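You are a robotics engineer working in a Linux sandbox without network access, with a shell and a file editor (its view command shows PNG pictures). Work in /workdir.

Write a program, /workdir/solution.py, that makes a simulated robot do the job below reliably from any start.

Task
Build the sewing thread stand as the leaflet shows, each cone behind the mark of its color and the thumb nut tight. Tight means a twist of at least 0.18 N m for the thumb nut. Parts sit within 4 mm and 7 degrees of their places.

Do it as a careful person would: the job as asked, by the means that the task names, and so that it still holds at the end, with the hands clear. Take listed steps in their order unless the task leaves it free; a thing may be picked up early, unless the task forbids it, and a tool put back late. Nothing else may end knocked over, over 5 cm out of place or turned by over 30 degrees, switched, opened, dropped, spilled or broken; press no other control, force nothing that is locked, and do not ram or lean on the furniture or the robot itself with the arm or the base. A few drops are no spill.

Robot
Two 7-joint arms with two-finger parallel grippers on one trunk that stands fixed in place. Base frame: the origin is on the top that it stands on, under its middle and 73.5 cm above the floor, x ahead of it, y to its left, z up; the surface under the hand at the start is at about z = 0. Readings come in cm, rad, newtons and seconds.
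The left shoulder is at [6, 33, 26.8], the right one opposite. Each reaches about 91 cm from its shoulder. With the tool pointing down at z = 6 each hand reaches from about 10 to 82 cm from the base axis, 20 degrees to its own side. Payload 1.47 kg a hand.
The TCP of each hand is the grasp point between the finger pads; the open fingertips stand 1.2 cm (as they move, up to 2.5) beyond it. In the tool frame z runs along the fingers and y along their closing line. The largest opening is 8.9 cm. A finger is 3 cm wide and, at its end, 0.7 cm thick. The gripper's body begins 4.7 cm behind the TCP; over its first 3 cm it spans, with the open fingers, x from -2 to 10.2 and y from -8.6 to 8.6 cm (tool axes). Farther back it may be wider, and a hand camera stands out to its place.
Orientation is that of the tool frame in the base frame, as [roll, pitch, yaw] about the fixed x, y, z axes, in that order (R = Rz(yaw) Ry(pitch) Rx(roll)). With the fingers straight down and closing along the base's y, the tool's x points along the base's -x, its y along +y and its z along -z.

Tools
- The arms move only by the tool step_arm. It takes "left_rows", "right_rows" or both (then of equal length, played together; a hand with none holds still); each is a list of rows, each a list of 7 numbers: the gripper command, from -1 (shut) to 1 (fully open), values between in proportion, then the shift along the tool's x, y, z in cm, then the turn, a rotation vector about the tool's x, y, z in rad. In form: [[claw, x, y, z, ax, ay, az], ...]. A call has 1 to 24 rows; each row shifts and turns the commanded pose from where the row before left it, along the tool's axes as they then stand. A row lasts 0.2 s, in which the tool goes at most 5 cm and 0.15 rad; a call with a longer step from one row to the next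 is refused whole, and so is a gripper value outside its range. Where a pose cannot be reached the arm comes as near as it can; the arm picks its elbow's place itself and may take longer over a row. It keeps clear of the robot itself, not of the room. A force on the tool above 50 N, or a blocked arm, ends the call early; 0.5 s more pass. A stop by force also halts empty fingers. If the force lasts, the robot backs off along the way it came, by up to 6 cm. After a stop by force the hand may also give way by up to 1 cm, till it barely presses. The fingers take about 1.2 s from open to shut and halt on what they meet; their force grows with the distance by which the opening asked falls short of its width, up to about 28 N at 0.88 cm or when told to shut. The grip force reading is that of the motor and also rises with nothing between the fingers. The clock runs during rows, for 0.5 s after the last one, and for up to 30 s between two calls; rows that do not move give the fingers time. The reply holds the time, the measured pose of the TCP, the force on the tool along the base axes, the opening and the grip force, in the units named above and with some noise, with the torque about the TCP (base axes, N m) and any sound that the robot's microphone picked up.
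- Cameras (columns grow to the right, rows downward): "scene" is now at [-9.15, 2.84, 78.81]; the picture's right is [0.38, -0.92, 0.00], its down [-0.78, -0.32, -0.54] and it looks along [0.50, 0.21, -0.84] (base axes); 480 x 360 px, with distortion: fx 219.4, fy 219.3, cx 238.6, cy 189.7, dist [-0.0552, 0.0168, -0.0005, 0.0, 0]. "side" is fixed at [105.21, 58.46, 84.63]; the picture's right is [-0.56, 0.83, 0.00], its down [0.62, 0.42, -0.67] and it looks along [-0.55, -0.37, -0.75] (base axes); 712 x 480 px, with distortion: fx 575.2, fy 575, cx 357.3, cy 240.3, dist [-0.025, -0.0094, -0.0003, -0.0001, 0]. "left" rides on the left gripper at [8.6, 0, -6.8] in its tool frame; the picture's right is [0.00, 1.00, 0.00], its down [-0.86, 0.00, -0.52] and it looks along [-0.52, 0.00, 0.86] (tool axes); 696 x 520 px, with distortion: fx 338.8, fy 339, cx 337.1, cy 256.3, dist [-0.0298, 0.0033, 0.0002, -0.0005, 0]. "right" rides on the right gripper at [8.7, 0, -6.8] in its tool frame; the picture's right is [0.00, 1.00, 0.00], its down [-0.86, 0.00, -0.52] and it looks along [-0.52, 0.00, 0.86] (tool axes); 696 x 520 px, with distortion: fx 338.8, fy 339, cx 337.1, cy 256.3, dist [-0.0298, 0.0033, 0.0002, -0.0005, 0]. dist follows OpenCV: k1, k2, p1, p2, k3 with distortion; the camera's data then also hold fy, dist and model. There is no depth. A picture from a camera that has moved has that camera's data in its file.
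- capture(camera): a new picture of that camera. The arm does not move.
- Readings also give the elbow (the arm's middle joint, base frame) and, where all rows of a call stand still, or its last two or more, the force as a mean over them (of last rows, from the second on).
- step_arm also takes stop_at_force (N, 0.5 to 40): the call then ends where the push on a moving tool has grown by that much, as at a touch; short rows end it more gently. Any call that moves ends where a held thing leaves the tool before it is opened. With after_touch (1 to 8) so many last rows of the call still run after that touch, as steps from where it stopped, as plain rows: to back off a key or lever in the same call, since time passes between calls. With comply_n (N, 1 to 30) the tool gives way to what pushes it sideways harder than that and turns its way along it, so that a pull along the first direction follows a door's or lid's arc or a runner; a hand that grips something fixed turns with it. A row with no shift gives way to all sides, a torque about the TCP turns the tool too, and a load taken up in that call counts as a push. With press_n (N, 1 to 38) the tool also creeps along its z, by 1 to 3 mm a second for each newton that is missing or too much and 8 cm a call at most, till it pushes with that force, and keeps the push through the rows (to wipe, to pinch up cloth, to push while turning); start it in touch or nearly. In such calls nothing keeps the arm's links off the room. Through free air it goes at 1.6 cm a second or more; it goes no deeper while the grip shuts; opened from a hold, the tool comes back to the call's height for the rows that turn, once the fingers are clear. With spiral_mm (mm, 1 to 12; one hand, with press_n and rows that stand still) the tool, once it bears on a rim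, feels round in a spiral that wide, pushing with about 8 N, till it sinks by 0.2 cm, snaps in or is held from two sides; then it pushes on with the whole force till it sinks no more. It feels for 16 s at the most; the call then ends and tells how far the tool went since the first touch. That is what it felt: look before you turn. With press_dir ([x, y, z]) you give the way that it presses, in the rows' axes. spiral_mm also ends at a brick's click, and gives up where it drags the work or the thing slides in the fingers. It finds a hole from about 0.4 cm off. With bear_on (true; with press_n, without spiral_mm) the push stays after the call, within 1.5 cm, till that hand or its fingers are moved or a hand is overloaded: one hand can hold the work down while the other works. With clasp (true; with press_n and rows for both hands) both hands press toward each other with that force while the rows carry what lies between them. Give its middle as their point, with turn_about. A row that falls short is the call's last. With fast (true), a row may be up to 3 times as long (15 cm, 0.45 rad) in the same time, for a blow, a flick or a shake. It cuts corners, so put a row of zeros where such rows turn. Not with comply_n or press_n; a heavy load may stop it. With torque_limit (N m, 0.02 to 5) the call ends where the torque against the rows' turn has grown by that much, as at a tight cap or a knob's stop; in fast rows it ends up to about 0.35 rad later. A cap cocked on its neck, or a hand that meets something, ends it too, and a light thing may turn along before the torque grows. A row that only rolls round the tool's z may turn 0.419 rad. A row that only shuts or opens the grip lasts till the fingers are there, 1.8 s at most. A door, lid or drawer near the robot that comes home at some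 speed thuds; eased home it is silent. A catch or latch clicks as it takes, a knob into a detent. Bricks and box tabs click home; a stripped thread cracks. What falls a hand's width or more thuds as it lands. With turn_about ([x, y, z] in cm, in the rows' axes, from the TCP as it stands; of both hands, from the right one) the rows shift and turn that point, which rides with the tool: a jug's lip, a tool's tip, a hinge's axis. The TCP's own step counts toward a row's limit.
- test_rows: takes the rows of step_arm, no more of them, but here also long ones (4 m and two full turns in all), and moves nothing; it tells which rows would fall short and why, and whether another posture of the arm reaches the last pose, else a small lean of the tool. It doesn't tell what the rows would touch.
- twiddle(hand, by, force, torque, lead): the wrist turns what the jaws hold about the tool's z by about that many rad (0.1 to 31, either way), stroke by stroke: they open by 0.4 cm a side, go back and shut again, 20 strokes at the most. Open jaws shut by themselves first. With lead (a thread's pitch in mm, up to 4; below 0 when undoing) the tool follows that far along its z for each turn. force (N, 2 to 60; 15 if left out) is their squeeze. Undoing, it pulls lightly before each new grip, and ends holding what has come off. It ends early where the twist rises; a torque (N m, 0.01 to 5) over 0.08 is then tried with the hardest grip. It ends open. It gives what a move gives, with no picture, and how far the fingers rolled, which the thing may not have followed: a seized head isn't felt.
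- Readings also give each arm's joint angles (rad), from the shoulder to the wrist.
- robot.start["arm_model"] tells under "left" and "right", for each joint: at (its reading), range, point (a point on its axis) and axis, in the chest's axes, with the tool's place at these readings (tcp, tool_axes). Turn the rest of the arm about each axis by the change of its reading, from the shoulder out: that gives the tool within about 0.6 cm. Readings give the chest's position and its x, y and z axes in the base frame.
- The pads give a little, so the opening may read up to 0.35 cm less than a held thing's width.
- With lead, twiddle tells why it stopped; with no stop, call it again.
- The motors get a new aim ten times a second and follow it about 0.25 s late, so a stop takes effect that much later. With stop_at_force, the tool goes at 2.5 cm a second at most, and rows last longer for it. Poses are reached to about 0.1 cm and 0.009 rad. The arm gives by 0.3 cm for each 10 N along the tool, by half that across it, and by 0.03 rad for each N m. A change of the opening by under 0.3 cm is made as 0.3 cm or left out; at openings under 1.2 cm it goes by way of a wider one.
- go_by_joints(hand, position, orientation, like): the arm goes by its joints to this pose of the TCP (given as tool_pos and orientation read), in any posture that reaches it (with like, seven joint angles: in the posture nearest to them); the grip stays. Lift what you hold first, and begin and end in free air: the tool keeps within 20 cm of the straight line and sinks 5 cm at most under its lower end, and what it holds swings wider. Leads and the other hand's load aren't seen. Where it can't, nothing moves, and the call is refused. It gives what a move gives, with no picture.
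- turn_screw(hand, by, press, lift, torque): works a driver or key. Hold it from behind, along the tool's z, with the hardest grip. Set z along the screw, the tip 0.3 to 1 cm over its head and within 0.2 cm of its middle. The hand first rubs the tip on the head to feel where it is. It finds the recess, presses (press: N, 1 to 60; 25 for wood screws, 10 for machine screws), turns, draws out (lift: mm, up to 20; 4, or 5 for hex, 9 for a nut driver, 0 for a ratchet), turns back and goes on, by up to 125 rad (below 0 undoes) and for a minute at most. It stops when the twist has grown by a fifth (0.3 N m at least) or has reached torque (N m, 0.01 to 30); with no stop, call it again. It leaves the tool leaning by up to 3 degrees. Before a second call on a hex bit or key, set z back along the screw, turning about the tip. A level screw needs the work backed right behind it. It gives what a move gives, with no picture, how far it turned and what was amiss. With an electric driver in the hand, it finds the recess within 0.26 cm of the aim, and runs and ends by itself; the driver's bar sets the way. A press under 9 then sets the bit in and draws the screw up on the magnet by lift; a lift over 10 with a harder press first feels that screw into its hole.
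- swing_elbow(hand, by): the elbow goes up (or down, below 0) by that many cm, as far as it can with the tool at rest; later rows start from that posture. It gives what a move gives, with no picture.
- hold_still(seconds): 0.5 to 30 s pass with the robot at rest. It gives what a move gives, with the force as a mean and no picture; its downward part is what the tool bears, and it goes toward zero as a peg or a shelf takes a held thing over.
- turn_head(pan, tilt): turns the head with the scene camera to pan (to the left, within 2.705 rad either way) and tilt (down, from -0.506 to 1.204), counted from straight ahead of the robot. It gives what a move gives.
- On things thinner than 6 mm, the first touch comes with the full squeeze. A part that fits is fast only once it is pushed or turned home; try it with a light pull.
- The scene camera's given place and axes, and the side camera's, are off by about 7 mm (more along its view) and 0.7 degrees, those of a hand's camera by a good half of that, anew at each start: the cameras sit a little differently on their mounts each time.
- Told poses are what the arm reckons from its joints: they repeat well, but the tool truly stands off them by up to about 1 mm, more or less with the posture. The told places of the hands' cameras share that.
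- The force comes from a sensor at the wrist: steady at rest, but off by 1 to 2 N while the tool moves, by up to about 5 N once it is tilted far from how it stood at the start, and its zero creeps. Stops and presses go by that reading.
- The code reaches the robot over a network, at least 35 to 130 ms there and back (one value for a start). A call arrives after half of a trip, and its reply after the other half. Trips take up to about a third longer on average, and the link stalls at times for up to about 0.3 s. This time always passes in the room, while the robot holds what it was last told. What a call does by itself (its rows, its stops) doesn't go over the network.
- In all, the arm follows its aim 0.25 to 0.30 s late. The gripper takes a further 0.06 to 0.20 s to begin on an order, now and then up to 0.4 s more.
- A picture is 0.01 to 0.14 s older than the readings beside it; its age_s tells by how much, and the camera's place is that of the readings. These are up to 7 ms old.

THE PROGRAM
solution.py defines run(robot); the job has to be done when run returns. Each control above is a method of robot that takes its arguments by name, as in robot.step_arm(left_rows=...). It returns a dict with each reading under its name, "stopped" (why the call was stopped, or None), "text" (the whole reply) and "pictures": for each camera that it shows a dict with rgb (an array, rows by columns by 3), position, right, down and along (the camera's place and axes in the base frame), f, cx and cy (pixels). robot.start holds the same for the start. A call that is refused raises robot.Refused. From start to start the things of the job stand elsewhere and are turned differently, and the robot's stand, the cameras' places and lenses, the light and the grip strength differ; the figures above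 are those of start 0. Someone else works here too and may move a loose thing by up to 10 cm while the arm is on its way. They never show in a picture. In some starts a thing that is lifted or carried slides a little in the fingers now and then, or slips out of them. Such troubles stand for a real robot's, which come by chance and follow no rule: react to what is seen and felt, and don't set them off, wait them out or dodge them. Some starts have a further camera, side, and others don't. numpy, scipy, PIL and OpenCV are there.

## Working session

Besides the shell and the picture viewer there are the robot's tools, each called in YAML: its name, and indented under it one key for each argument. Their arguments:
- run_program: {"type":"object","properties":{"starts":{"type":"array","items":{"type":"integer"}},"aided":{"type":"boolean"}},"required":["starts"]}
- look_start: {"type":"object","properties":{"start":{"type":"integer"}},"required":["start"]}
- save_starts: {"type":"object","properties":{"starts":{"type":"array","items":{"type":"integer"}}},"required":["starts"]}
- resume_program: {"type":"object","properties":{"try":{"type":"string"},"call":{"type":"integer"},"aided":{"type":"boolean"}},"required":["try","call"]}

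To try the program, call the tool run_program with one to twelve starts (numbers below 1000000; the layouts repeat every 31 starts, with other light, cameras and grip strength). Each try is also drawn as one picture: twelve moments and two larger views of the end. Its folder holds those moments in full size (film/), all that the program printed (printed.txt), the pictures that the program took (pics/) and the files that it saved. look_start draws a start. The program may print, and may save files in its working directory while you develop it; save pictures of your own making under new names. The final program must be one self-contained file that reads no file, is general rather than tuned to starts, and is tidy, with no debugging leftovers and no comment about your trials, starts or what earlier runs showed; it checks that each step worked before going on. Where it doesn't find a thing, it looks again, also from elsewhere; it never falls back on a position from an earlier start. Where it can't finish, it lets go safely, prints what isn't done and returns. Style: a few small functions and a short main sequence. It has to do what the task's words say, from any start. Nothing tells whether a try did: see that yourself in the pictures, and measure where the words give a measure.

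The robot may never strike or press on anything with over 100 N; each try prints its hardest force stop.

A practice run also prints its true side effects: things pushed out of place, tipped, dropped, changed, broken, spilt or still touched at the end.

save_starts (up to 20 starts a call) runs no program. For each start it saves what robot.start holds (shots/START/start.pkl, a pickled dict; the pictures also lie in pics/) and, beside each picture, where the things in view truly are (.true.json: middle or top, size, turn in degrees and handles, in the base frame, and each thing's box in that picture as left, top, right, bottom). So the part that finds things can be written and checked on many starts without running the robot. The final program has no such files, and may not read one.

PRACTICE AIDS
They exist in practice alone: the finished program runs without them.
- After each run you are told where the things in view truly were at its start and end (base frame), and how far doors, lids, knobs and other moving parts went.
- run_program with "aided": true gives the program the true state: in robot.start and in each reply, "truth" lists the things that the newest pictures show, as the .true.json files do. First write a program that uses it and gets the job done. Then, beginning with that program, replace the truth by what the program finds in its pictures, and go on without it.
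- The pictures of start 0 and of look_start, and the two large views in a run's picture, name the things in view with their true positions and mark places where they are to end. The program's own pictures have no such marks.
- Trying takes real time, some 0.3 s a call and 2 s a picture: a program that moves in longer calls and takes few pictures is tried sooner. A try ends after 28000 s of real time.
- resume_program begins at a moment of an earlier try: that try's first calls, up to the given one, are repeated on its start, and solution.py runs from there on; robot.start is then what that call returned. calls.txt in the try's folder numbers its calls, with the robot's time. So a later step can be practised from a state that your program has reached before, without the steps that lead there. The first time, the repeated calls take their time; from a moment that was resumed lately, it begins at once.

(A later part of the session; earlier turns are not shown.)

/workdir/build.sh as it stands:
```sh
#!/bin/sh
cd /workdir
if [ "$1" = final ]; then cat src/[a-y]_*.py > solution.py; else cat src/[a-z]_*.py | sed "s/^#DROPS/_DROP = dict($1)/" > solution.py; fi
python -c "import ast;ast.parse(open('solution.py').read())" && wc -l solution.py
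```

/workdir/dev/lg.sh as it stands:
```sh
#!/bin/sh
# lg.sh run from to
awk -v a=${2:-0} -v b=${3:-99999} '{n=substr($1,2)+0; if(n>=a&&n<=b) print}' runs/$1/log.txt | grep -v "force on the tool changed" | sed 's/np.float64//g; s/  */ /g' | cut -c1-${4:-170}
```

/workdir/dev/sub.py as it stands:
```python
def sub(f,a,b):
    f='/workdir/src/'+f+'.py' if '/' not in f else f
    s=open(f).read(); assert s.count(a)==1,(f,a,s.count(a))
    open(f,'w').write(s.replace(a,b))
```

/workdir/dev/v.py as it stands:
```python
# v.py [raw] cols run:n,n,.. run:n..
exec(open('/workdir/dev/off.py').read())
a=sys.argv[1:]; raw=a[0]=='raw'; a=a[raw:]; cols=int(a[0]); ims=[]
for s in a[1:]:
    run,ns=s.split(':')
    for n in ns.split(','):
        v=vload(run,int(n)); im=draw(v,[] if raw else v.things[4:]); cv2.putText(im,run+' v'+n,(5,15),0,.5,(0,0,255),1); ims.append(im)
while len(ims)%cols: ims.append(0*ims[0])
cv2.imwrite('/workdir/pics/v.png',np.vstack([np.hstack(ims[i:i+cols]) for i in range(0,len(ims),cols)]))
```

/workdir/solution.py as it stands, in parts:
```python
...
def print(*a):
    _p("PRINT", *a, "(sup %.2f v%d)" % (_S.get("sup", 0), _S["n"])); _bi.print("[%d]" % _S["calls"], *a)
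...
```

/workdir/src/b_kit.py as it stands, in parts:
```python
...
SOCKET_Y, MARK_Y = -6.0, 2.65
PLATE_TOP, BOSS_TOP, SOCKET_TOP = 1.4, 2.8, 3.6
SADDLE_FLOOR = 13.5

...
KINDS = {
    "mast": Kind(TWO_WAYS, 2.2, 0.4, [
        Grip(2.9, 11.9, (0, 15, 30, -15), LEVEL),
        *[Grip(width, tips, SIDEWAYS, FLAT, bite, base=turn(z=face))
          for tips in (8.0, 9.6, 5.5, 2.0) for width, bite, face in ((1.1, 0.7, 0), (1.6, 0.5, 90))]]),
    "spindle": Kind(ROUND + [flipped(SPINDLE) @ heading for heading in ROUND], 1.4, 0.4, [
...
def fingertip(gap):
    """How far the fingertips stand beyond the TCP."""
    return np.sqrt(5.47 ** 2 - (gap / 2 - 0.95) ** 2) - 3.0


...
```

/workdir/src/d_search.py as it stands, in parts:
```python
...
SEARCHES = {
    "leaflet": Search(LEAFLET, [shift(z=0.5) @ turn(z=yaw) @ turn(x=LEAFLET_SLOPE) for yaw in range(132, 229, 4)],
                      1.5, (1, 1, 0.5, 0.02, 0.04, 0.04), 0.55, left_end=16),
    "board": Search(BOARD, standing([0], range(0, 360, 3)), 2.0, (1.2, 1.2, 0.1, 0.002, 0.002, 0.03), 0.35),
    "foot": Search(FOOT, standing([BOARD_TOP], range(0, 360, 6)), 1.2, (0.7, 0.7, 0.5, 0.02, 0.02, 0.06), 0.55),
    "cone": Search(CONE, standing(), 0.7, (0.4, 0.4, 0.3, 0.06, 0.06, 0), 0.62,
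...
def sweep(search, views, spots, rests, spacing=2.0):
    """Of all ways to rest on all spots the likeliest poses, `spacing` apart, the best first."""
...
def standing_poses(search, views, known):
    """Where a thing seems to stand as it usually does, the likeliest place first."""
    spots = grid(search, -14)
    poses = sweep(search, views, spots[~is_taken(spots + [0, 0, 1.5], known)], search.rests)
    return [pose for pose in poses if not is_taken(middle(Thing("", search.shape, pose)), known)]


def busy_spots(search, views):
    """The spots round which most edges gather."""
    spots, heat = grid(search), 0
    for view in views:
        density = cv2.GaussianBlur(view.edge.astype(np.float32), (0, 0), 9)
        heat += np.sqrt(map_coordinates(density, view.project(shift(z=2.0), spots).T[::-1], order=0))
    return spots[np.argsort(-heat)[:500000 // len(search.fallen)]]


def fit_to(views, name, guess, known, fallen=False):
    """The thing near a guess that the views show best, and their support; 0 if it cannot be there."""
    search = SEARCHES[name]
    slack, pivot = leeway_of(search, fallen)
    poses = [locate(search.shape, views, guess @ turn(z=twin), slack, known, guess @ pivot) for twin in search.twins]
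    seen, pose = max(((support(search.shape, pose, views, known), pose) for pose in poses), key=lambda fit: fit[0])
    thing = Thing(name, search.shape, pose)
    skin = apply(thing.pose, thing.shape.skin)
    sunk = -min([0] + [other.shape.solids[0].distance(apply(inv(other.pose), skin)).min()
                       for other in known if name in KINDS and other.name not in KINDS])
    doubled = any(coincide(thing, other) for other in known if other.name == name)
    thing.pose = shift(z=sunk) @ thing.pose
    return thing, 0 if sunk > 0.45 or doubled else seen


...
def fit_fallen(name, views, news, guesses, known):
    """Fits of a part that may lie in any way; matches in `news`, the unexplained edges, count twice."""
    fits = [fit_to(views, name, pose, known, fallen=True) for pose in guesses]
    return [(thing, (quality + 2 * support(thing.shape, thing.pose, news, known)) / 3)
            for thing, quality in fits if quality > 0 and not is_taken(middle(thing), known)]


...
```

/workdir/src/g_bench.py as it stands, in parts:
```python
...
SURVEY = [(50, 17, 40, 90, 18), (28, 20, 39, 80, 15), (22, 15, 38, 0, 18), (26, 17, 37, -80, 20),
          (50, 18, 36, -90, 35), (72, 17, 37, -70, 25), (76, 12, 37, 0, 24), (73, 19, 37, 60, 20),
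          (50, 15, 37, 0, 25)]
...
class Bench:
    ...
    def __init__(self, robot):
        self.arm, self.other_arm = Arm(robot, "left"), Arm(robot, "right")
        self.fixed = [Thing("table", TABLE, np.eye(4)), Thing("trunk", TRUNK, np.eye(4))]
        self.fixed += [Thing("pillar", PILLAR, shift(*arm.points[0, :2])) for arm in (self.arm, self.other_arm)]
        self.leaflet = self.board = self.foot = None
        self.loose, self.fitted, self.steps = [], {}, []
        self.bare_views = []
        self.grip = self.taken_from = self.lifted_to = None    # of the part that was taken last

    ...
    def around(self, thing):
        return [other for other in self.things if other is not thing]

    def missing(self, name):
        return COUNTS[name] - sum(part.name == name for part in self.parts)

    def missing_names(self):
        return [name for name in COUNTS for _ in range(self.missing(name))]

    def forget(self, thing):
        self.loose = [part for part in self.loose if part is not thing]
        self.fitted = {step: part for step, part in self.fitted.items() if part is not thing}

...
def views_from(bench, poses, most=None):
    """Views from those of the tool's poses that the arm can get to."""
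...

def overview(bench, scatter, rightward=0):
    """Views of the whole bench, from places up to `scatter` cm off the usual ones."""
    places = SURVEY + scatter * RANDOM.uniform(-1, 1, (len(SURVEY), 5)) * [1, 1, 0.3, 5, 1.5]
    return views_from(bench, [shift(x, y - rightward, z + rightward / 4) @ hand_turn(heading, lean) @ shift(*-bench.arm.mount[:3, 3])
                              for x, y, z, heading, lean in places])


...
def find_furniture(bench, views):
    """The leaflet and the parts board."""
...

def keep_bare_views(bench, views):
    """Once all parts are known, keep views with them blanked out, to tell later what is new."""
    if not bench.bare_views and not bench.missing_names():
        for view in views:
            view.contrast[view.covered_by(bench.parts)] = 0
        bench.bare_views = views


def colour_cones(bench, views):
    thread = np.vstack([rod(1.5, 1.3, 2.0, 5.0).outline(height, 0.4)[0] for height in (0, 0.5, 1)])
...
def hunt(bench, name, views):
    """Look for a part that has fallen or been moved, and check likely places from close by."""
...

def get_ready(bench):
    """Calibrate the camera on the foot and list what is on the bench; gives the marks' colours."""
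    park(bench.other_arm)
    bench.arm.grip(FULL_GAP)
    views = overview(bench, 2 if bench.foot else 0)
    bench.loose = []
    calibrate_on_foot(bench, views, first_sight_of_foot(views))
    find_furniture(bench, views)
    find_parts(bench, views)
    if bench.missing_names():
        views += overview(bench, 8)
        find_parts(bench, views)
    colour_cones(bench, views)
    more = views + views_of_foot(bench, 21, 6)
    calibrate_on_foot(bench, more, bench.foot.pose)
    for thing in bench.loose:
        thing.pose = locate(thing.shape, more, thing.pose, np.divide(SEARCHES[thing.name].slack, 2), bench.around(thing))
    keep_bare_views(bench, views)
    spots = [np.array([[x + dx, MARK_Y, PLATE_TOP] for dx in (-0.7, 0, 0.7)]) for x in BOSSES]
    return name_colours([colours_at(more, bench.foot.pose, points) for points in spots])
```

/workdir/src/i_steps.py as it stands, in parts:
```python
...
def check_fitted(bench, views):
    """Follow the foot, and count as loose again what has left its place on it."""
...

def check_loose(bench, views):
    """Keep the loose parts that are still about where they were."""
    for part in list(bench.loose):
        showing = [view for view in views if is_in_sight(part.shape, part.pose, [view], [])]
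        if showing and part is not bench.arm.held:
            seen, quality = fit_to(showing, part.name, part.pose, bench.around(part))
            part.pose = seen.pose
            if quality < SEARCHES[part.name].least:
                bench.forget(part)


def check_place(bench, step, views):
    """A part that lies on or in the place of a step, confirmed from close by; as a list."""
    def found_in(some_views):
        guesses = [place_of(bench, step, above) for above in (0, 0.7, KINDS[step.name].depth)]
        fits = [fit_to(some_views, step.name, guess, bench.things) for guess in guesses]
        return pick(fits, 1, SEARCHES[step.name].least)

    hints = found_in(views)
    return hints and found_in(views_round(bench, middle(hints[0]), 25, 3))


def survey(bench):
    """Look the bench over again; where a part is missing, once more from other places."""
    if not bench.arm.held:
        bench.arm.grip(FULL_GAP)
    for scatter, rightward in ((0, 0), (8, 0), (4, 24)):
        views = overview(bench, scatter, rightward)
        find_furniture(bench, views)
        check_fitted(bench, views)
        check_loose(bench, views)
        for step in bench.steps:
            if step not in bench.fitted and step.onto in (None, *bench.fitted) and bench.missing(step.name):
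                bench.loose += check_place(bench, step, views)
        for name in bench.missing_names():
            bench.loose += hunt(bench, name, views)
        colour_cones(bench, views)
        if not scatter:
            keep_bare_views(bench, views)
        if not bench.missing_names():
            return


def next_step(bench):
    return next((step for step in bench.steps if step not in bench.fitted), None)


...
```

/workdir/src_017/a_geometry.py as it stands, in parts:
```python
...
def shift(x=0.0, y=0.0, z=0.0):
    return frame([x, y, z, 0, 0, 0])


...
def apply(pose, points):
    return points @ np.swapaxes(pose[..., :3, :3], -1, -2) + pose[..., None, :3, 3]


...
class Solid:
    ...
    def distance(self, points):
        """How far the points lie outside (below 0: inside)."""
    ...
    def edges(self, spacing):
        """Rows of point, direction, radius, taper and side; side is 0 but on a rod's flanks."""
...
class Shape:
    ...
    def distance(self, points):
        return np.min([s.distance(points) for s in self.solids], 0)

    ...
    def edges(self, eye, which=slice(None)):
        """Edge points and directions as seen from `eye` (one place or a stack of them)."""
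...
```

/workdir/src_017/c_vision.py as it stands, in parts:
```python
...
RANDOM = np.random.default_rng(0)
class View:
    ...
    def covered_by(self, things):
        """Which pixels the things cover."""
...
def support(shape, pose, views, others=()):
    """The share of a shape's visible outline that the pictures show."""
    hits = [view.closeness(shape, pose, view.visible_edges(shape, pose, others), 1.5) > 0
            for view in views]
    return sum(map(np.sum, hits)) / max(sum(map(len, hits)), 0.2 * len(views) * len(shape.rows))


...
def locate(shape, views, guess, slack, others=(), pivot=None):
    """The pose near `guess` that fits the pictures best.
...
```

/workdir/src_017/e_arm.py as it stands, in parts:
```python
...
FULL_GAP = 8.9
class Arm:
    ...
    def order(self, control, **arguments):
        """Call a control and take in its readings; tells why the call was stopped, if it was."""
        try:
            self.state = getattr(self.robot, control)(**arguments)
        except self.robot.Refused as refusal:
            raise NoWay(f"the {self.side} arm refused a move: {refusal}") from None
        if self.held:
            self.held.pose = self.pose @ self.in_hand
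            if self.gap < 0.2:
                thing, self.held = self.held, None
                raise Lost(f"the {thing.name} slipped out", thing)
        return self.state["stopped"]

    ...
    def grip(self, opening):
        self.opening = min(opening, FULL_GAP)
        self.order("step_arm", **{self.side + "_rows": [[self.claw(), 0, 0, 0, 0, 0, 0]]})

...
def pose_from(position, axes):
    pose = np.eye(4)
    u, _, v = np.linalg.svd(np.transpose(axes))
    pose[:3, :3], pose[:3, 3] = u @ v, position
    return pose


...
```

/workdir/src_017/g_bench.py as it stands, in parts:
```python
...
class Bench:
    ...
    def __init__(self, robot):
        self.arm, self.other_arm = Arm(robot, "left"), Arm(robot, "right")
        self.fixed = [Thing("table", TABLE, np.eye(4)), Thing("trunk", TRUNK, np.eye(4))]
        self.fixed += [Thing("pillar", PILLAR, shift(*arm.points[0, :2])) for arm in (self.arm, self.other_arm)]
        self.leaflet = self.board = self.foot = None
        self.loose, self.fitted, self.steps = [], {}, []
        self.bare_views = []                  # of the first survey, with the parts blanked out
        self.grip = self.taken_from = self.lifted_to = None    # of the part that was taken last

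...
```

```bash
cd /workdir && F='find (leaflet|board)|centre|slow|place |fallen'; dev/lg.sh 018_start50 59 200 220 | grep -v -E "$F" | grep -v -E 'foot v' | head -60; echo; dev/lg.sh 018_start56 290 360 260 | grep -v -E "$F"
```

```text
[59 112s] calib [9.344, -0.056, -7.07, -0.426, -0.423, 1.527] err(mm) [-1. -0.5 -0.2] tilt 0.1/0 [0.99 0.61 0.34 0.51 0.98 0.96 0.9 0.97 0.97 0.88 0.91 0.91 0.95 0.96 0.9 ]
[59 112s] TAKE left mast [66.72 7.33 0.97] grip 0 open 4.9 hand 0 tilt 0 lean 0 head -2
[64 127s] sight v16 mast sup 0.88 moved [-0.29 -1.34 0.17 -0.38 -0.36 0.4 ] err(mm) [ 0.1 -1.7 -0.2] tilt 0.5/0
[67 133s] sight v17 mast sup 0.87 moved [ 0.2 0.28 -0.28 0.12 0.13 0.02] err(mm) [-0.3 -1.8 -0.4] tilt 0.4/0
[69 135s] step_arm F [0.0, 0.1, 0.0] gap 0.77 stopped in row 7 (left hand): the held thing left the tool; the commanded pose is now the measured one
[71 143s] PRINT Setback: the mast did not come up. (sup 0.87 v17)
[99 180s] loose v18 c[32, 8, 5] c[24, 9, 5] c[73, 6, 4] g[75, 22, 3] h[22, 32, 2] h[70, 32, 2] h[85, 2, 3] n[20, 20, 2] s[30, 19, 5] s[25, 19, 5] s[34, 19, 5] missing ['mast']
[108 224s] HUNT mast v18 [([66.8, 7.3, 8.6], 'err(mm) [-0.1 -3.4 -0.5] tilt 0.1/0')]
[108 224s] TAKE left mast [66.8 7.25 0.95] grip 0 open 4.9 hand 0 tilt 0 lean 0 head 180
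[112 239s] sight v30 mast sup 0.89 moved [-0.03 0.63 0.19 -0.1 -0.39 -0.17] err(mm) [-0.7 -2.7 -0.4] tilt 0.5/0
[115 245s] sight v31 mast sup 0.77 moved [-0.04 0.02 -0.49 0.04 0.2 0.03] err(mm) [-0.4 -2.7 -0.8] tilt 0.3/0
[117 249s] taken gap 2.88
[119 258s] PUT mast [49.74 6.09 2.34] tilt 0 hand 0
[121 259s] grip v32 sup 0.75 moved [-0.01 0.26 -0.08 0.11 0.02 0. ] err(mm) [-1.2 -1.2 -1. ] tilt 0.2/0
[125 267s] lower -0.36 F [-0.8, 0.0, -0.5] gap 2.88
[126 270s] lower -0.05 F [0.2, 0.0, 0.6] gap 2.88
[130 276s] sight v33 mast sup 0.94 moved [-0.07 -0.18 0.23 -0.01 0.46 -0.09] err(mm) [-0.1 -1.5 -0.9] tilt 0.3/0
[130 276s] TAKE left spindle [34.01 18.81 1.01] grip 0 open 2.8 hand 16 tilt 1 lean 15 head -135
[135 285s] sight v34 spindle sup 0.87 moved [-0.95 -0.58 -0.08 0.11 -0.36 0. ] err(mm) [-1.4 -1.5 1. ] tilt 0.8/0
[138 291s] sight v35 spindle sup 0.87 moved [-0.2 -0.51 -0.25 -0.11 -0.36 -0. ] err(mm) [-1.8 -1.9 0.8] tilt 0.4/0
[140 295s] taken gap 0.8
[142 300s] PUT spindle [49.92 12.03 2.34] tilt 0 hand 15
[144 301s] grip v36 sup 0.74 moved [-0.19 0.01 0. 0.01 0.13 -0. ] err(mm) [-0.7 -2.5 0.9] tilt 0.5/1
[150 310s] lower 0.28 F [-0.4, 0.2, 0.4] gap 0.8
[153 312s] grip v37 sup 0.74 moved [-0.31 0.02 -0. 0.01 0.22 -0. ] err(mm) [-1.2 -2.3 1.4] tilt 0.6/1
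[155 316s] lower -0.26 F [0.2, 0.1, -0.2] gap 0.8
[156 318s] lower 0.09 F [-0.2, 0.2, 0.6] gap 0.8
[160 324s] sight v38 spindle sup 0.73 moved [-0.11 -0.16 0.02 0.14 -0.73 -0. ] err(mm) [-0.4 -2. 1. ] tilt 0.8/0
[160 324s] TAKE left spindle [29.62 18.87 1.05] grip 0 open 2.8 hand 16 tilt 1 lean 15 head -150
[166 335s] sight v39 spindle sup 0.87 moved [-0.93 0.14 -0.16 0.44 -0.21 0. ] err(mm) [-0.7 -1.1 1.4] tilt 0.1/0
[169 341s] sight v40 spindle sup 0.72 moved [-0.76 -0.19 -0.36 0.13 -0.2 0. ] err(mm) [-1.6 -1.4 1. ] tilt 0.1/0
[171 345s] taken gap 0.8
[173 350s] PUT spindle [41.37 12.23 2.28] tilt 0 hand 15
[175 352s] grip v41 sup 0.76 moved [ -2.72 0.09 -22.47 0.06 -0.61 0. ] err(mm) [ 0.5 0.4 -4.1] tilt 0.6/0
[179 360s] lower -0.35 F [0.3, 0.4, -0.2] gap 0.8
[180 361s] lower -0.37 F [0.5, 0.4, 0.6] gap 0.8
[184 368s] sight v42 spindle sup 0.73 moved [-0.18 -0.01 0.04 -0.08 -1.46 -0. ] err(mm) [-0.1 -1.1 -3.9] tilt 1.2/0
[184 368s] PRINT Setback: the spindle does not sit in its place. (sup 0.73 v42)

[293 568s] lower -0.37 F [0.5, -0.6, 0.0] gap 2.5
[295 574s] lower 0.07 F [-1.6, 0.4, 4.7] gap 2.5
[299 582s] sight v57 holder sup 0.82 moved [ 0.59 -0.29 0.47 -0.4 -0.74 -0. ] err(mm) [ 0.6 -0.9 1.3] tilt 1.1/0
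[299 582s] TAKE left cone yellow [74.1 9.26 0.94] grip 0 open 5.8 hand 20 tilt 0 lean 20 head -60
[305 590s] sight v58 cone sup 0.94 moved [-0.46 0.06 -0.09 -0.17 0.03 0. ] err(mm) [ 0.5 -1.3 0.5] tilt 0.1/0
[308 597s] sight v59 cone sup 0.92 moved [ 0.32 0.3 0.94 0.15 -0.08 0. ] err(mm) [ 0.8 -1.1 1.5] tilt 0.1/0
[310 601s] taken gap 3.86
[312 604s] step_arm F [0.1, 0.3, -0.6] gap 0.66 stopped in row 5 (left hand): the held thing left the tool; the commanded pose is now the measured one
[312 606s] PRINT Setback: the left arm was stopped on its way. (sup 0.92 v59)
[313 606s] PRINT Setback: the cone slipped out. (sup 0.92 v59)
[342 648s] foot v60 True sup 0.91 moved [ 0.32 -0.08 0.34 0.02 -0.05 0. ] err(mm) [ 0.9 -0.1 0.3] tilt 0.2/0
[342 648s] loose v60 c[32, 8, 5] c[20, 7, 4] g[75, 23, 3] n[18, 22, 2] missing ['cone']
[353 695s] HUNT cone v60 [([71.6, 14.2, 4.5], 'err(mm) [ 0.9 -1.3 0.4] tilt 0.1/0')]
[353 695s] TAKE left cone yellow [71.59 14.16 0.92] grip 0 open 5.8 hand 20 tilt 0 lean 20 head -78
[359 708s] sight v72 cone sup 0.95 moved [ 0.13 -0.12 -0.07 -0.03 0.06 -0. ] err(mm) [ 0.7 -1.5 0.4] tilt 0.1/0
```

```bash
cd /workdir && cat > /tmp/p5.py <<'EOF'
exec(open('/workdir/dev/sub.py').read())
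sub('g_bench','''def keep_bare_views(bench, views):
    """Once all parts are known, keep views with them blanked out, to tell later what is new."""
    if not bench.bare_views and not bench.missing_names():
        for view in views:
            view.contrast[view.covered_by(bench.parts)] = 0
        bench.bare_views = views


''','')
sub('g_bench','''    keep_bare_views(bench, views)
''','''    for view in views:
        view.contrast[view.covered_by(bench.loose)] = 0
    bench.bare_views = views
''')
sub('g_bench','''        self.bare_views = []
''','''        self.bare_views = []    # of the first survey, with the parts blanked out
''')
sub('i_steps','''        if not scatter:
            keep_bare_views(bench, views)
''','')
sub('d_search','''    """Fits of a part that may lie in any way; matches in `news`, the unexplained edges, count twice."""
    fits = [fit_to(views, name, pose, known, fallen=True) for pose in guesses]
    return [(thing, (quality + 2 * support(thing.shape, thing.pose, news, known)) / 3)
''','''    """Fits of a part that may lie in any way; one loses for its matches that are not in `news`, the unexplained edges."""
    fits = [fit_to(views, name, pose, known, fallen=True) for pose in guesses]
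    return [(thing, quality - min(0.27, 2 / 3 * (quality - support(thing.shape, thing.pose, news, known))))
''')
sub('e_arm','''            if self.gap < 0.2:''','''            if self.gap < 0.2 or "left the tool" in str(self.state["stopped"]):''')
EOF
python /tmp/p5.py; OMP_NUM_THREADS=1 timeout 570 python dev/t16.py 018_start70:38:guide 017_start43:104:nut 017_start48:90:nut 017_start44:64:nut 017_start41:156:guide 017_start41:123:guide 2>&1 | cut -c1-120
```

```text
018_start70 guide 4320 times [ 0.37  8.95 15.87  5.28]
   [75.04 22.46  2.58] tilt 4 q 0.69 sup 0.96
   [64.74  3.64  2.8 ] tilt 111 q 0.23 sup 0.49
   [53.39 25.53  1.82] tilt 17 q 0.20 sup 0.46
   [57.61 24.63  3.31] tilt 105 q 0.16 sup 0.41
   [55.11 25.53  2.22] tilt 9 q 0.15 sup 0.34
  true {((75.1, 22.6, 2.5), 0)}
017_start43 nut 315 times [ 0.29  4.01 15.19  4.21]
   [ 27.07 -16.87   1.11] tilt 177 q 0.68 sup 0.69
   [ 27.03 -16.03   2.  ] tilt 171 q 0.62 sup 0.63
   [ 26.96 -15.64   2.4 ] tilt 174 q 0.61 sup 0.62
   [ 26.97 -15.8    1.96] tilt 14 q 0.60 sup 0.61
   [ 27.02 -16.23   1.65] tilt 137 q 0.56 sup 0.56
   [ 27.03 -16.63   1.27] tilt 41 q 0.51 sup 0.53
  true {((27.0, -17.1, 0.8), 180)}
017_start48 nut 315 times [ 0.29  4.16 15.69  5.36]
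   [ 7.23 -0.02  0.83] tilt 2 q 0.52 sup 0.51
   [7.51 0.24 1.39] tilt 156 q 0.51 sup 0.53
   [7.84 0.53 2.08] tilt 9 q 0.46 sup 0.47
   [7.33 0.07 1.24] tilt 158 q 0.45 sup 0.51
   [ 7.15 -0.12  0.82] tilt 1 q 0.43 sup 0.37
   [7.33 0.04 1.42] tilt 73 q 0.37 sup 0.35
  true {((7.3, 0.1, 0.8), 0)}
017_start44 nut 315 times [ 0.29  3.87 15.26  5.15]
   [32.99  0.68  0.9 ] tilt 177 q 0.64 sup 0.70
   [33.01  0.7   0.99] tilt 176 q 0.62 sup 0.68
   [32.93  0.74  0.97] tilt 10 q 0.57 sup 0.58
   [33.    0.67  0.91] tilt 7 q 0.54 sup 0.56
   [33.04  0.65  1.04] tilt 16 q 0.50 sup 0.49
   [32.96  0.8   1.39] tilt 149 q 0.40 sup 0.45
  true set()
017_start41 guide 4320 times [ 0.29  8.42 15.37  5.6 ]
   [54.82 29.34  1.02] tilt 11 q 0.91 sup 0.96
   [54.82 29.35  1.02] tilt 11 q 0.91 sup 0.96
   [53.81 27.48  3.71] tilt 72 q 0.46 sup 0.52
   [54.57 27.55  3.78] tilt 111 q 0.33 sup 0.36
   [52.13 28.15  3.67] tilt 70 q 0.31 sup 0.34
  true {((54.8, 29.3, 1.0), 170)}
017_start41 guide 4320 times [ 0.26  8.64 15.16  6.11]
   [66.34 11.15  3.19] tilt 10 q 0.80 sup 0.96
   [66.33 11.15  3.19] tilt 10 q 0.80 sup 0.96
   [66.34 11.15  3.19] tilt 10 q 0.80 sup 0.96
   [66.01 11.04  1.89] tilt 11 q 0.52 sup 0.56
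   [67.22 11.19  1.46] tilt 4 q 0.48 sup 0.53
   [65.44 10.86  2.54] tilt 77 q 0.40 sup 0.44
  true {((66.4, 11.2, 3.2), 11)}
```

```bash
cd /workdir && dev/lg.sh 018_start70 1219 1700 230 | grep -v -E 'find (leaflet|board)|centre|slow|place |fallen|foot v' | head -40; dev/lg.sh 018_start70 299 320 230;  python dev/v.py 2 018_start70:67,68,69,37
```

```text
[1219 2491s] HUNT guide v273 []
[1219 2491s] PRINT Setback: no guide was found. (sup 0.07 v286)
[1248 2532s] loose v287 n[17, 20, 2] missing ['guide']
[1292 2628s] HUNT guide v287 [([34.0, 3.2, 5.1], 'err(mm) [-410.7 -194.3 25.9] tilt 90.2/0')]
[1292 2628s] TAKE left guide [34.02 2.77 5.09] grip 8 open 2.8 hand 22 tilt 90 lean 0 head 179
[1298 2642s] sight v305 guide sup 0.78 moved [-0.59 0.41 3.64 -0.36 -0.19 -0. ] err(mm) [-410.3 -190.6 26.5] tilt 89.8/0
[1301 2648s] sight v306 guide sup 0.56 moved [ 0.43 -0.79 -0.03 -0.08 0.71 1.37] err(mm) [-410.4 -190.7 25.6] tilt 90.0/0
[1302 2649s] PRINT Setback: the fingers did not close on the guide. (sup 0.56 v306)
[1331 2688s] loose v307 n[17, 20, 2] missing ['guide']
[1373 2785s] HUNT guide v307 []
[1398 2823s] loose v325 n[17, 20, 2] missing ['guide']
[1412 2870s] HUNT guide v325 []
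[1431 2898s] loose v336 n[18, 20, 2] missing ['guide']
[1475 2991s] HUNT guide v336 []
[1475 2991s] PRINT Setback: no guide was found. (sup 0.39 v350)
[1504 3031s] loose v351 n[17, 20, 2] missing ['guide']
[1518 3081s] HUNT guide v351 [([30.4, 3.3, 4.6], 'err(mm) [-447.2 -193.4 21.3] tilt 89.8/0')]
[1518 3081s] TAKE left guide [30.38 3.66 4.62] grip 8 open 2.8 hand 3 tilt 90 lean 0 head -1
[1524 3096s] sight v363 guide sup 0.81 moved [-0.08 0.12 0.69 0.06 0.11 -0.04] err(mm) [-447.3 -194.1 21.4] tilt 89.9/0
[1527 3102s] sight v364 guide sup 0.78 moved [ 0.16 -0.26 -0. -0.47 -0.04 0.33] err(mm) [-447.2 -194.1 21.1] tilt 89.4/0
[1528 3103s] PRINT Setback: the fingers did not close on the guide. (sup 0.78 v364)
[1559 3144s] loose v365 n[17, 20, 2] missing ['guide']
[1588 3215s] HUNT guide v365 [([35.9, 3.4, 5.5], 'err(mm) [-392.4 -191.6 30. ] tilt 86.7/0')]
[1588 3215s] TAKE left guide [35.86 3.84 5.48] grip 8 open 2.8 hand 7 tilt 87 lean 0 head -1
[1594 3227s] sight v380 guide sup 0.80 moved [ 0.03 0.05 0.63 0.29 -0.02 -0.01] err(mm) [-392.4 -192.2 30.1] tilt 87.0/0
[1597 3232s] sight v381 guide sup 0.80 moved [-0.06 0.14 0.71 0.11 0.09 -0.22] err(mm) [-392.5 -192.9 30.2] tilt 87.1/0
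[1598 3234s] PRINT Setback: the fingers did not close on the guide. (sup 0.80 v381)
[1627 3270s] loose v382 n[17, 20, 2] missing ['guide']
[1671 3366s] HUNT guide v382 [([33.3, 3.3, 4.9], 'err(mm) [-418.2 -193.4 24.3] tilt 91.0/0')]
[1671 3366s] TAKE left guide [33.27 2.86 4.93] grip 9 open 2.8 hand 23 tilt 91 lean 0 head -0
[1677 3379s] sight v400 guide sup 0.81 moved [ 0.1 -0.25 -0.17 0.06 -0.01 -0.01] err(mm) [-418.2 -193.6 24. ] tilt 91.1/0
[1680 3385s] sight v401 guide sup 0.82 moved [-0.01 0.03 -0.48 0.04 0.13 0.05] err(mm) [-418.2 -194.1 24. ] tilt 91.1/0
[1681 3386s] PRINT Setback: the fingers did not close on the guide. (sup 0.82 v401)
[1683 3392s] PRINT Not done: the guide is not fitted; the nut is not fitted; the stand is not known to be tight and whole. (sup 0.82 v401)
[1683 3392s] END cpu 1434 mem 489
[299 628s] fallen guide v64 [([51.1, 0.8, 8.3], 54, 0.24), ([50.3, 4.5, 2.1], 57, 0.15), ([51.2, 1.3, 7.8], 58, 0.12)]
[299 628s] fallen guide v64 []
[299 628s] HUNT guide v56 []
[299 628s] slow hunt 26.055774549999995
[299 628s] TAKE left holder [29.28 30.68 0.28] grip 0 open 4.5 hand 21 tilt 7 lean 25 head 118
[305 644s] sight v67 holder sup 0.59 moved [-1.56 -1.31 -0.7 -1.4 0.49 -0. ] err(mm) [0.9 2.6 2.1] tilt 8.2/0
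[308 650s] sight v68 holder sup 0.52 moved [-0.84 -2.43 0.26 0.17 -0.03 0. ] err(mm) [0. 0.2 2.7] tilt 8.0/0
[310 653s] taken gap 2.53
[314 669s] PUT holder [57.32 8.94 3.76] tilt 0 hand 25
[316 670s] PRINT Setback: the holder is not seen in the hand. (sup 0.41 v69)
[319 677s] PUT holder [56.67 23.17 1.31] tilt 0 hand 25
```

View /workdir/pics/v.png

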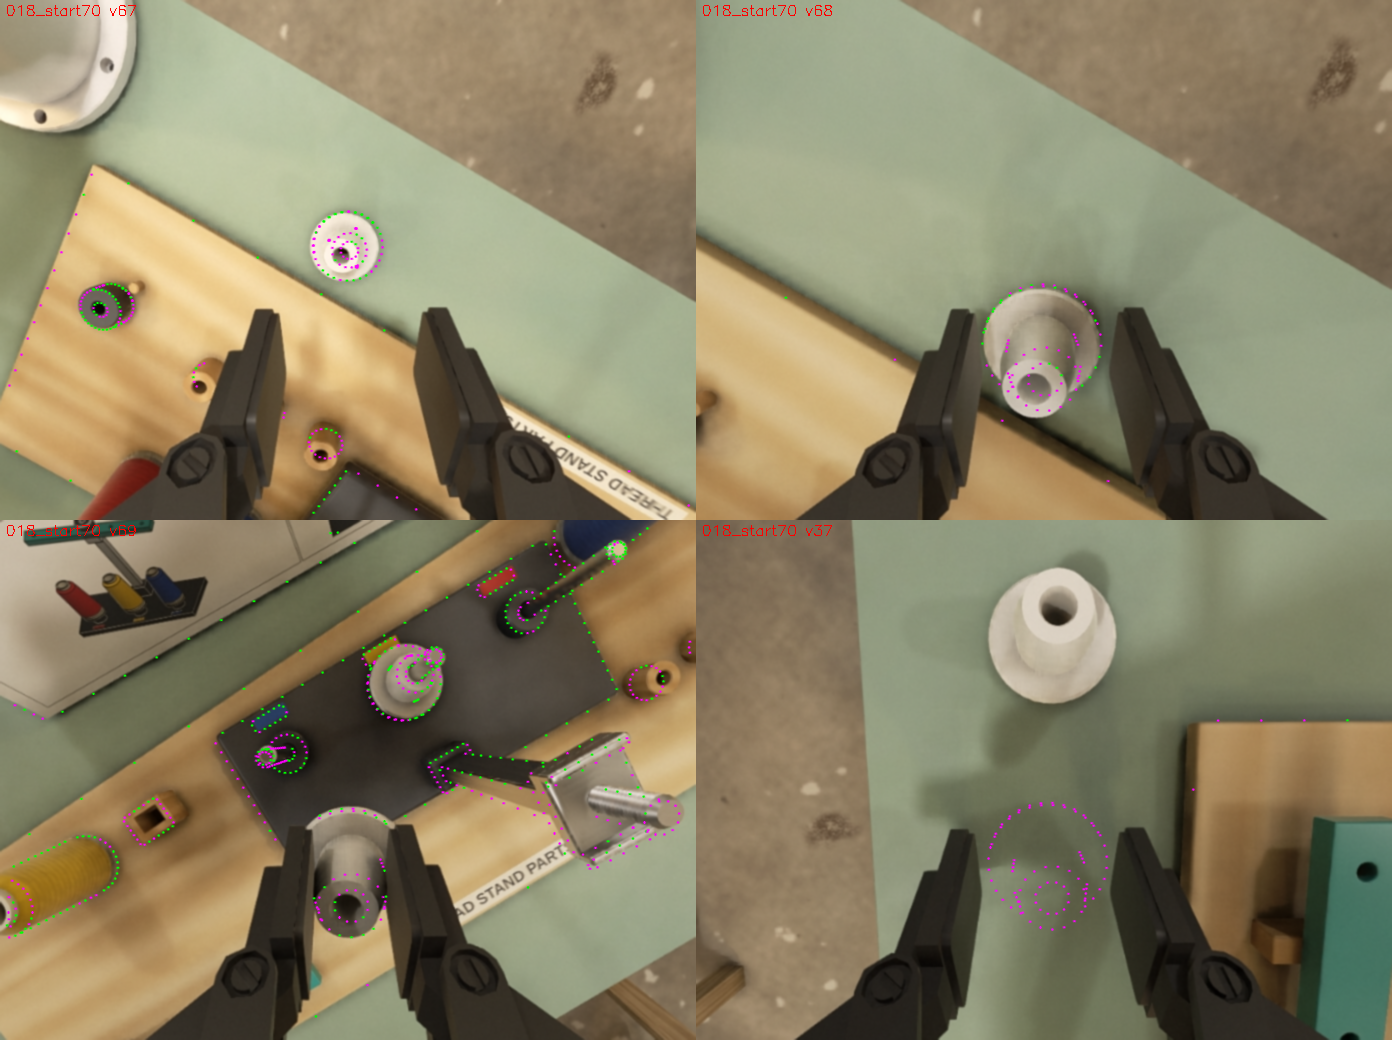

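```bash
cd /workdir && cat > /tmp/p6.py <<'EOF'
exec(open('/workdir/dev/sub.py').read())
s=open('/workdir/src/i_steps.py').read()
a=s.index('def check_loose'); b=s.index('def check_place')
s=s[:a]+'''def check_loose(bench, views):
    """Keep the loose parts that are still about where they were."""
    for part in [part for part in bench.loose if part is not bench.arm.held]:
        seen, quality = fit_to(views, part.name, part.pose, bench.around(part))
        if quality < SEARCHES[part.name].least:
            bench.forget(part)
        elif quality > support(part.shape, part.pose, views, bench.around(part)) + 0.05:
            part.pose = seen.pose


'''+s[b:]
a=s.index('def survey'); b=s.index('def next_step')
s=s[:a]+'''def survey(bench):
    """Look the bench over again; where a part is missing, from other places too."""
    if not bench.arm.held:
        bench.arm.grip(FULL_GAP)
    views = overview(bench)
    find_furniture(bench, views)
    check_fitted(bench, views)
    check_loose(bench, views)
    for step in bench.steps:
        if step not in bench.fitted and step.onto in (None, *bench.fitted) and bench.missing(step.name):
            bench.loose += check_place(bench, step, views)
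    hunt_missing(bench, views)
    for scatter, rightward in ((8, 0), (4, 24)):
        if bench.missing_names():
            hunt_missing(bench, overview(bench, scatter, rightward))


'''+s[b:]
open('/workdir/src/i_steps.py','w').write(s)
sub('g_bench','def overview(bench, scatter, rightward=0):','def overview(bench, scatter=0, rightward=0):')
sub('g_bench','''def get_ready(''','''def hunt_missing(bench, views):
    for name in bench.missing_names():
        bench.loose += hunt(bench, name, views)
    colour_cones(bench, views)


def get_ready(''')
sub('d_search','''    doubled = any(''','''    afloat = name in KINDS and all(other.shape.distance(apply(inv(other.pose), skin)).min() > 0.7 for other in known)
    doubled = any(''')
sub('d_search','''0 if sunk > 0.45 or doubled else seen''','''0 if sunk > 0.45 or afloat or doubled else seen''')
EOF
python /tmp/p6.py; sed -n '/^def colour_cones/,/^def hunt(/p' src/g_bench.py; OMP_NUM_THREADS=1 timeout 570 python dev/t16.py 018_start70:351:guide 017_start43:104:nut 2>&1 | cut -c1-120
```

```text
def colour_cones(bench, views):
    thread = np.vstack([rod(1.5, 1.3, 2.0, 5.0).outline(height, 0.4)[0] for height in (0, 0.5, 1)])
    samples = {cone: colours_at(views, cone.pose, thread, bench.around(cone))
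               for cone in bench.parts if cone.name == "cone" and cone is not bench.arm.held}
    seen = {cone: rgb for cone, rgb in samples.items() if len(rgb)}
    for cone, colour in zip(seen, name_colours(list(seen.values()))):
        cone.colour = colour


def hunt(bench, name, views):
018_start70 guide 4320 times [ 0.29  8.63 15.82  6.33]
   [75.05 22.46  2.59] tilt 6 q 0.67 sup 0.94
   [75.97  3.04  1.48] tilt 71 q 0.29 sup 0.51
   [28.39  3.46  1.39] tilt 71 q 0.28 sup 0.47
   [32.69  3.56  1.71] tilt 70 q 0.24 sup 0.44
   [54.32 25.41  2.15] tilt 15 q 0.18 sup 0.44
  true {((75.1, 22.6, 2.5), 0)}
017_start43 nut 315 times [ 0.28  3.96 15.43  3.92]
   [ 27.07 -16.87   1.11] tilt 177 q 0.68 sup 0.69
   [ 27.02 -16.23   1.65] tilt 137 q 0.56 sup 0.56
   [ 27.03 -16.63   1.27] tilt 41 q 0.51 sup 0.53
   [ 27.06 -16.7    1.35] tilt 90 q 0.49 sup 0.48
   [ 27.07 -16.7    1.4 ] tilt 147 q 0.47 sup 0.48
   [ 26.96 -16.5    1.49] tilt 106 q 0.43 sup 0.39
  true {((27.0, -17.1, 0.8), 180)}
```

```bash
cd /workdir && ./build.sh final && awk 'length>120{print FILENAME":"FNR": "length": "$0}' src/[a-y]_*.py; python -m pyflakes solution.py 2>&1 | head; python - <<'EOF'
import ast,re
s=open('/workdir/solution.py').read(); t=ast.parse(s)
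names=[n.name for n in ast.walk(t) if isinstance(n,(ast.FunctionDef,ast.ClassDef))]
for n in t.body:
    if isinstance(n,ast.Assign):
        for x in ast.walk(n.targets[0]):
            if isinstance(x,ast.Name): names.append(x.id)
    if isinstance(n,(ast.Import,ast.ImportFrom)): names+=[a.asname or a.name for a in n.names]
print([n for n in names if len(re.findall(r'\b'+n+r'\b',s))<2])
print(sorted([(n.end_lineno-n.lineno+1,n.name) for n in ast.walk(t) if isinstance(n,ast.FunctionDef)])[-12:], len(names))
EOF
```

```text
1753 solution.py
src/d_search.py:155: 122:     """Fits of a part that may lie in any way; one loses for its matches that are not in `news`, the unexplained edges."""
src/g_bench.py:88: 133:     return views_from(bench, [shift(x, y - rightward, z + rightward / 4) @ hand_turn(heading, lean) @ shift(*-bench.arm.mount[:3, 3])
src/g_bench.py:157: 122:     guesses = standing_poses(search, views, known)[:6] + sweep(search, news, busy_spots(search, news), search.fallen)[:12]
src/g_bench.py:192: 121:         thing.pose = locate(thing.shape, more, thing.pose, np.divide(SEARCHES[thing.name].slack, 2), bench.around(thing))
src/h_handle.py:76: 125:     pads = pose_from((arm.pose @ shift(z=fingertip(arm.gap) - 0.8))[:3, 3], [np.cross(across, [0, 0, 1]), across, [0, 0, 1]])
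src/h_handle.py:78: 138:     guesses += [(drop, (0.06 + 0.1 * drop, 0.03, 0.3, 0.005, 0.15, 0.005), 0.16 + 0.03 * drop) for drop in (0.0, 0.5, 1.0, 1.5, 2.0, 2.5)]
python3.13: No module named pyflakes
['run', '__str__', 'BOSS_TOP', 'SOCKET_TOP']
[(16, 'recover'), (17, 'edges'), (17, 'make_room'), (17, 'plan_carry'), (18, 'hunt'), (18, 'put_in'), (19, 'take'), (19, 'tighten'), (20, 'seat'), (22, 'get_ready'), (22, 'sweep'), (27, 'locate')] 257
```

```bash
cd /workdir && cat > /tmp/p7.py <<'EOF'
exec(open('/workdir/dev/sub.py').read())
sub('b_kit','PLATE_TOP, BOSS_TOP, SOCKET_TOP = 1.4, 2.8, 3.6\nSADDLE_FLOOR = 13.5','PLATE_TOP, SADDLE_FLOOR = 1.4, 13.5')
sub('d_search','''    """Fits of a part that may lie in any way; one loses for its matches that are not in `news`, the unexplained edges."""''','''    """Fits of a part that may lie in any way; those that match the unexplained edges, `news`, rank higher."""''')
sub('g_bench','''    places = SURVEY + scatter * RANDOM.uniform(-1, 1, (len(SURVEY), 5)) * [1, 1, 0.3, 5, 1.5]
    return views_from(bench, [shift(x, y - rightward, z + rightward / 4) @ hand_turn''','''    places = SURVEY + scatter * RANDOM.uniform(-1, 1, (len(SURVEY), 5)) * [1, 1, 0.3, 5, 1.5]
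    places += [0, -rightward, rightward / 4, 0, 0]
    return views_from(bench, [shift(x, y, z) @ hand_turn''')
sub('g_bench','''    """Views of the whole bench, from places up to `scatter` cm off the usual ones."""''','''    """Views of the whole bench, from the usual places or from some cm off them."""''')
sub('g_bench','''    guesses = standing_poses(search, views, known)[:6] + sweep(search, news, busy_spots(search, news), search.fallen)[:12]
''','''    guesses = standing_poses(search, views, known)[:6]
    guesses += sweep(search, news, busy_spots(search, news), search.fallen)[:12]
''')
sub('g_bench','''        thing.pose = locate(thing.shape, more, thing.pose, np.divide(SEARCHES[thing.name].slack, 2), bench.around(thing))
''','''        slack = np.divide(SEARCHES[thing.name].slack, 2)
        thing.pose = locate(thing.shape, more, thing.pose, slack, bench.around(thing))
''')
sub('h_handle','''    pads = pose_from((arm.pose @ shift(z=fingertip(arm.gap) - 0.8))[:3, 3], [np.cross(across, [0, 0, 1]), across, [0, 0, 1]])
    guesses = [(0.0, (0.04, 0.02, 0.04, 0.004, 0.008, 0.004), 0.0), (0.0, (0.05, 0.03, 0.2, 0.005, 0.05, 0.005), 0.08)]
    guesses += [(drop, (0.06 + 0.1 * drop, 0.03, 0.3, 0.005, 0.15, 0.005), 0.16 + 0.03 * drop) for drop in (0.0, 0.5, 1.0, 1.5, 2.0, 2.5)]
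''','''    pads = pose_from((arm.pose @ shift(z=fingertip(arm.gap) - 0.8))[:3, 3],
                     [np.cross(across, [0, 0, 1]), across, [0, 0, 1]])
    guesses = [(0.0, (0.04, 0.02, 0.04, 0.004, 0.008, 0.004), 0.0),
               (0.0, (0.05, 0.03, 0.2, 0.005, 0.05, 0.005), 0.08),
               *[(drop, (0.06 + 0.1 * drop, 0.03, 0.3, 0.005, 0.15, 0.005), 0.16 + 0.03 * drop)
                 for drop in (0.0, 0.5, 1.0, 1.5, 2.0, 2.5)]]
''')
EOF
python /tmp/p7.py; ./build.sh
```

```text
1872 solution.py
```

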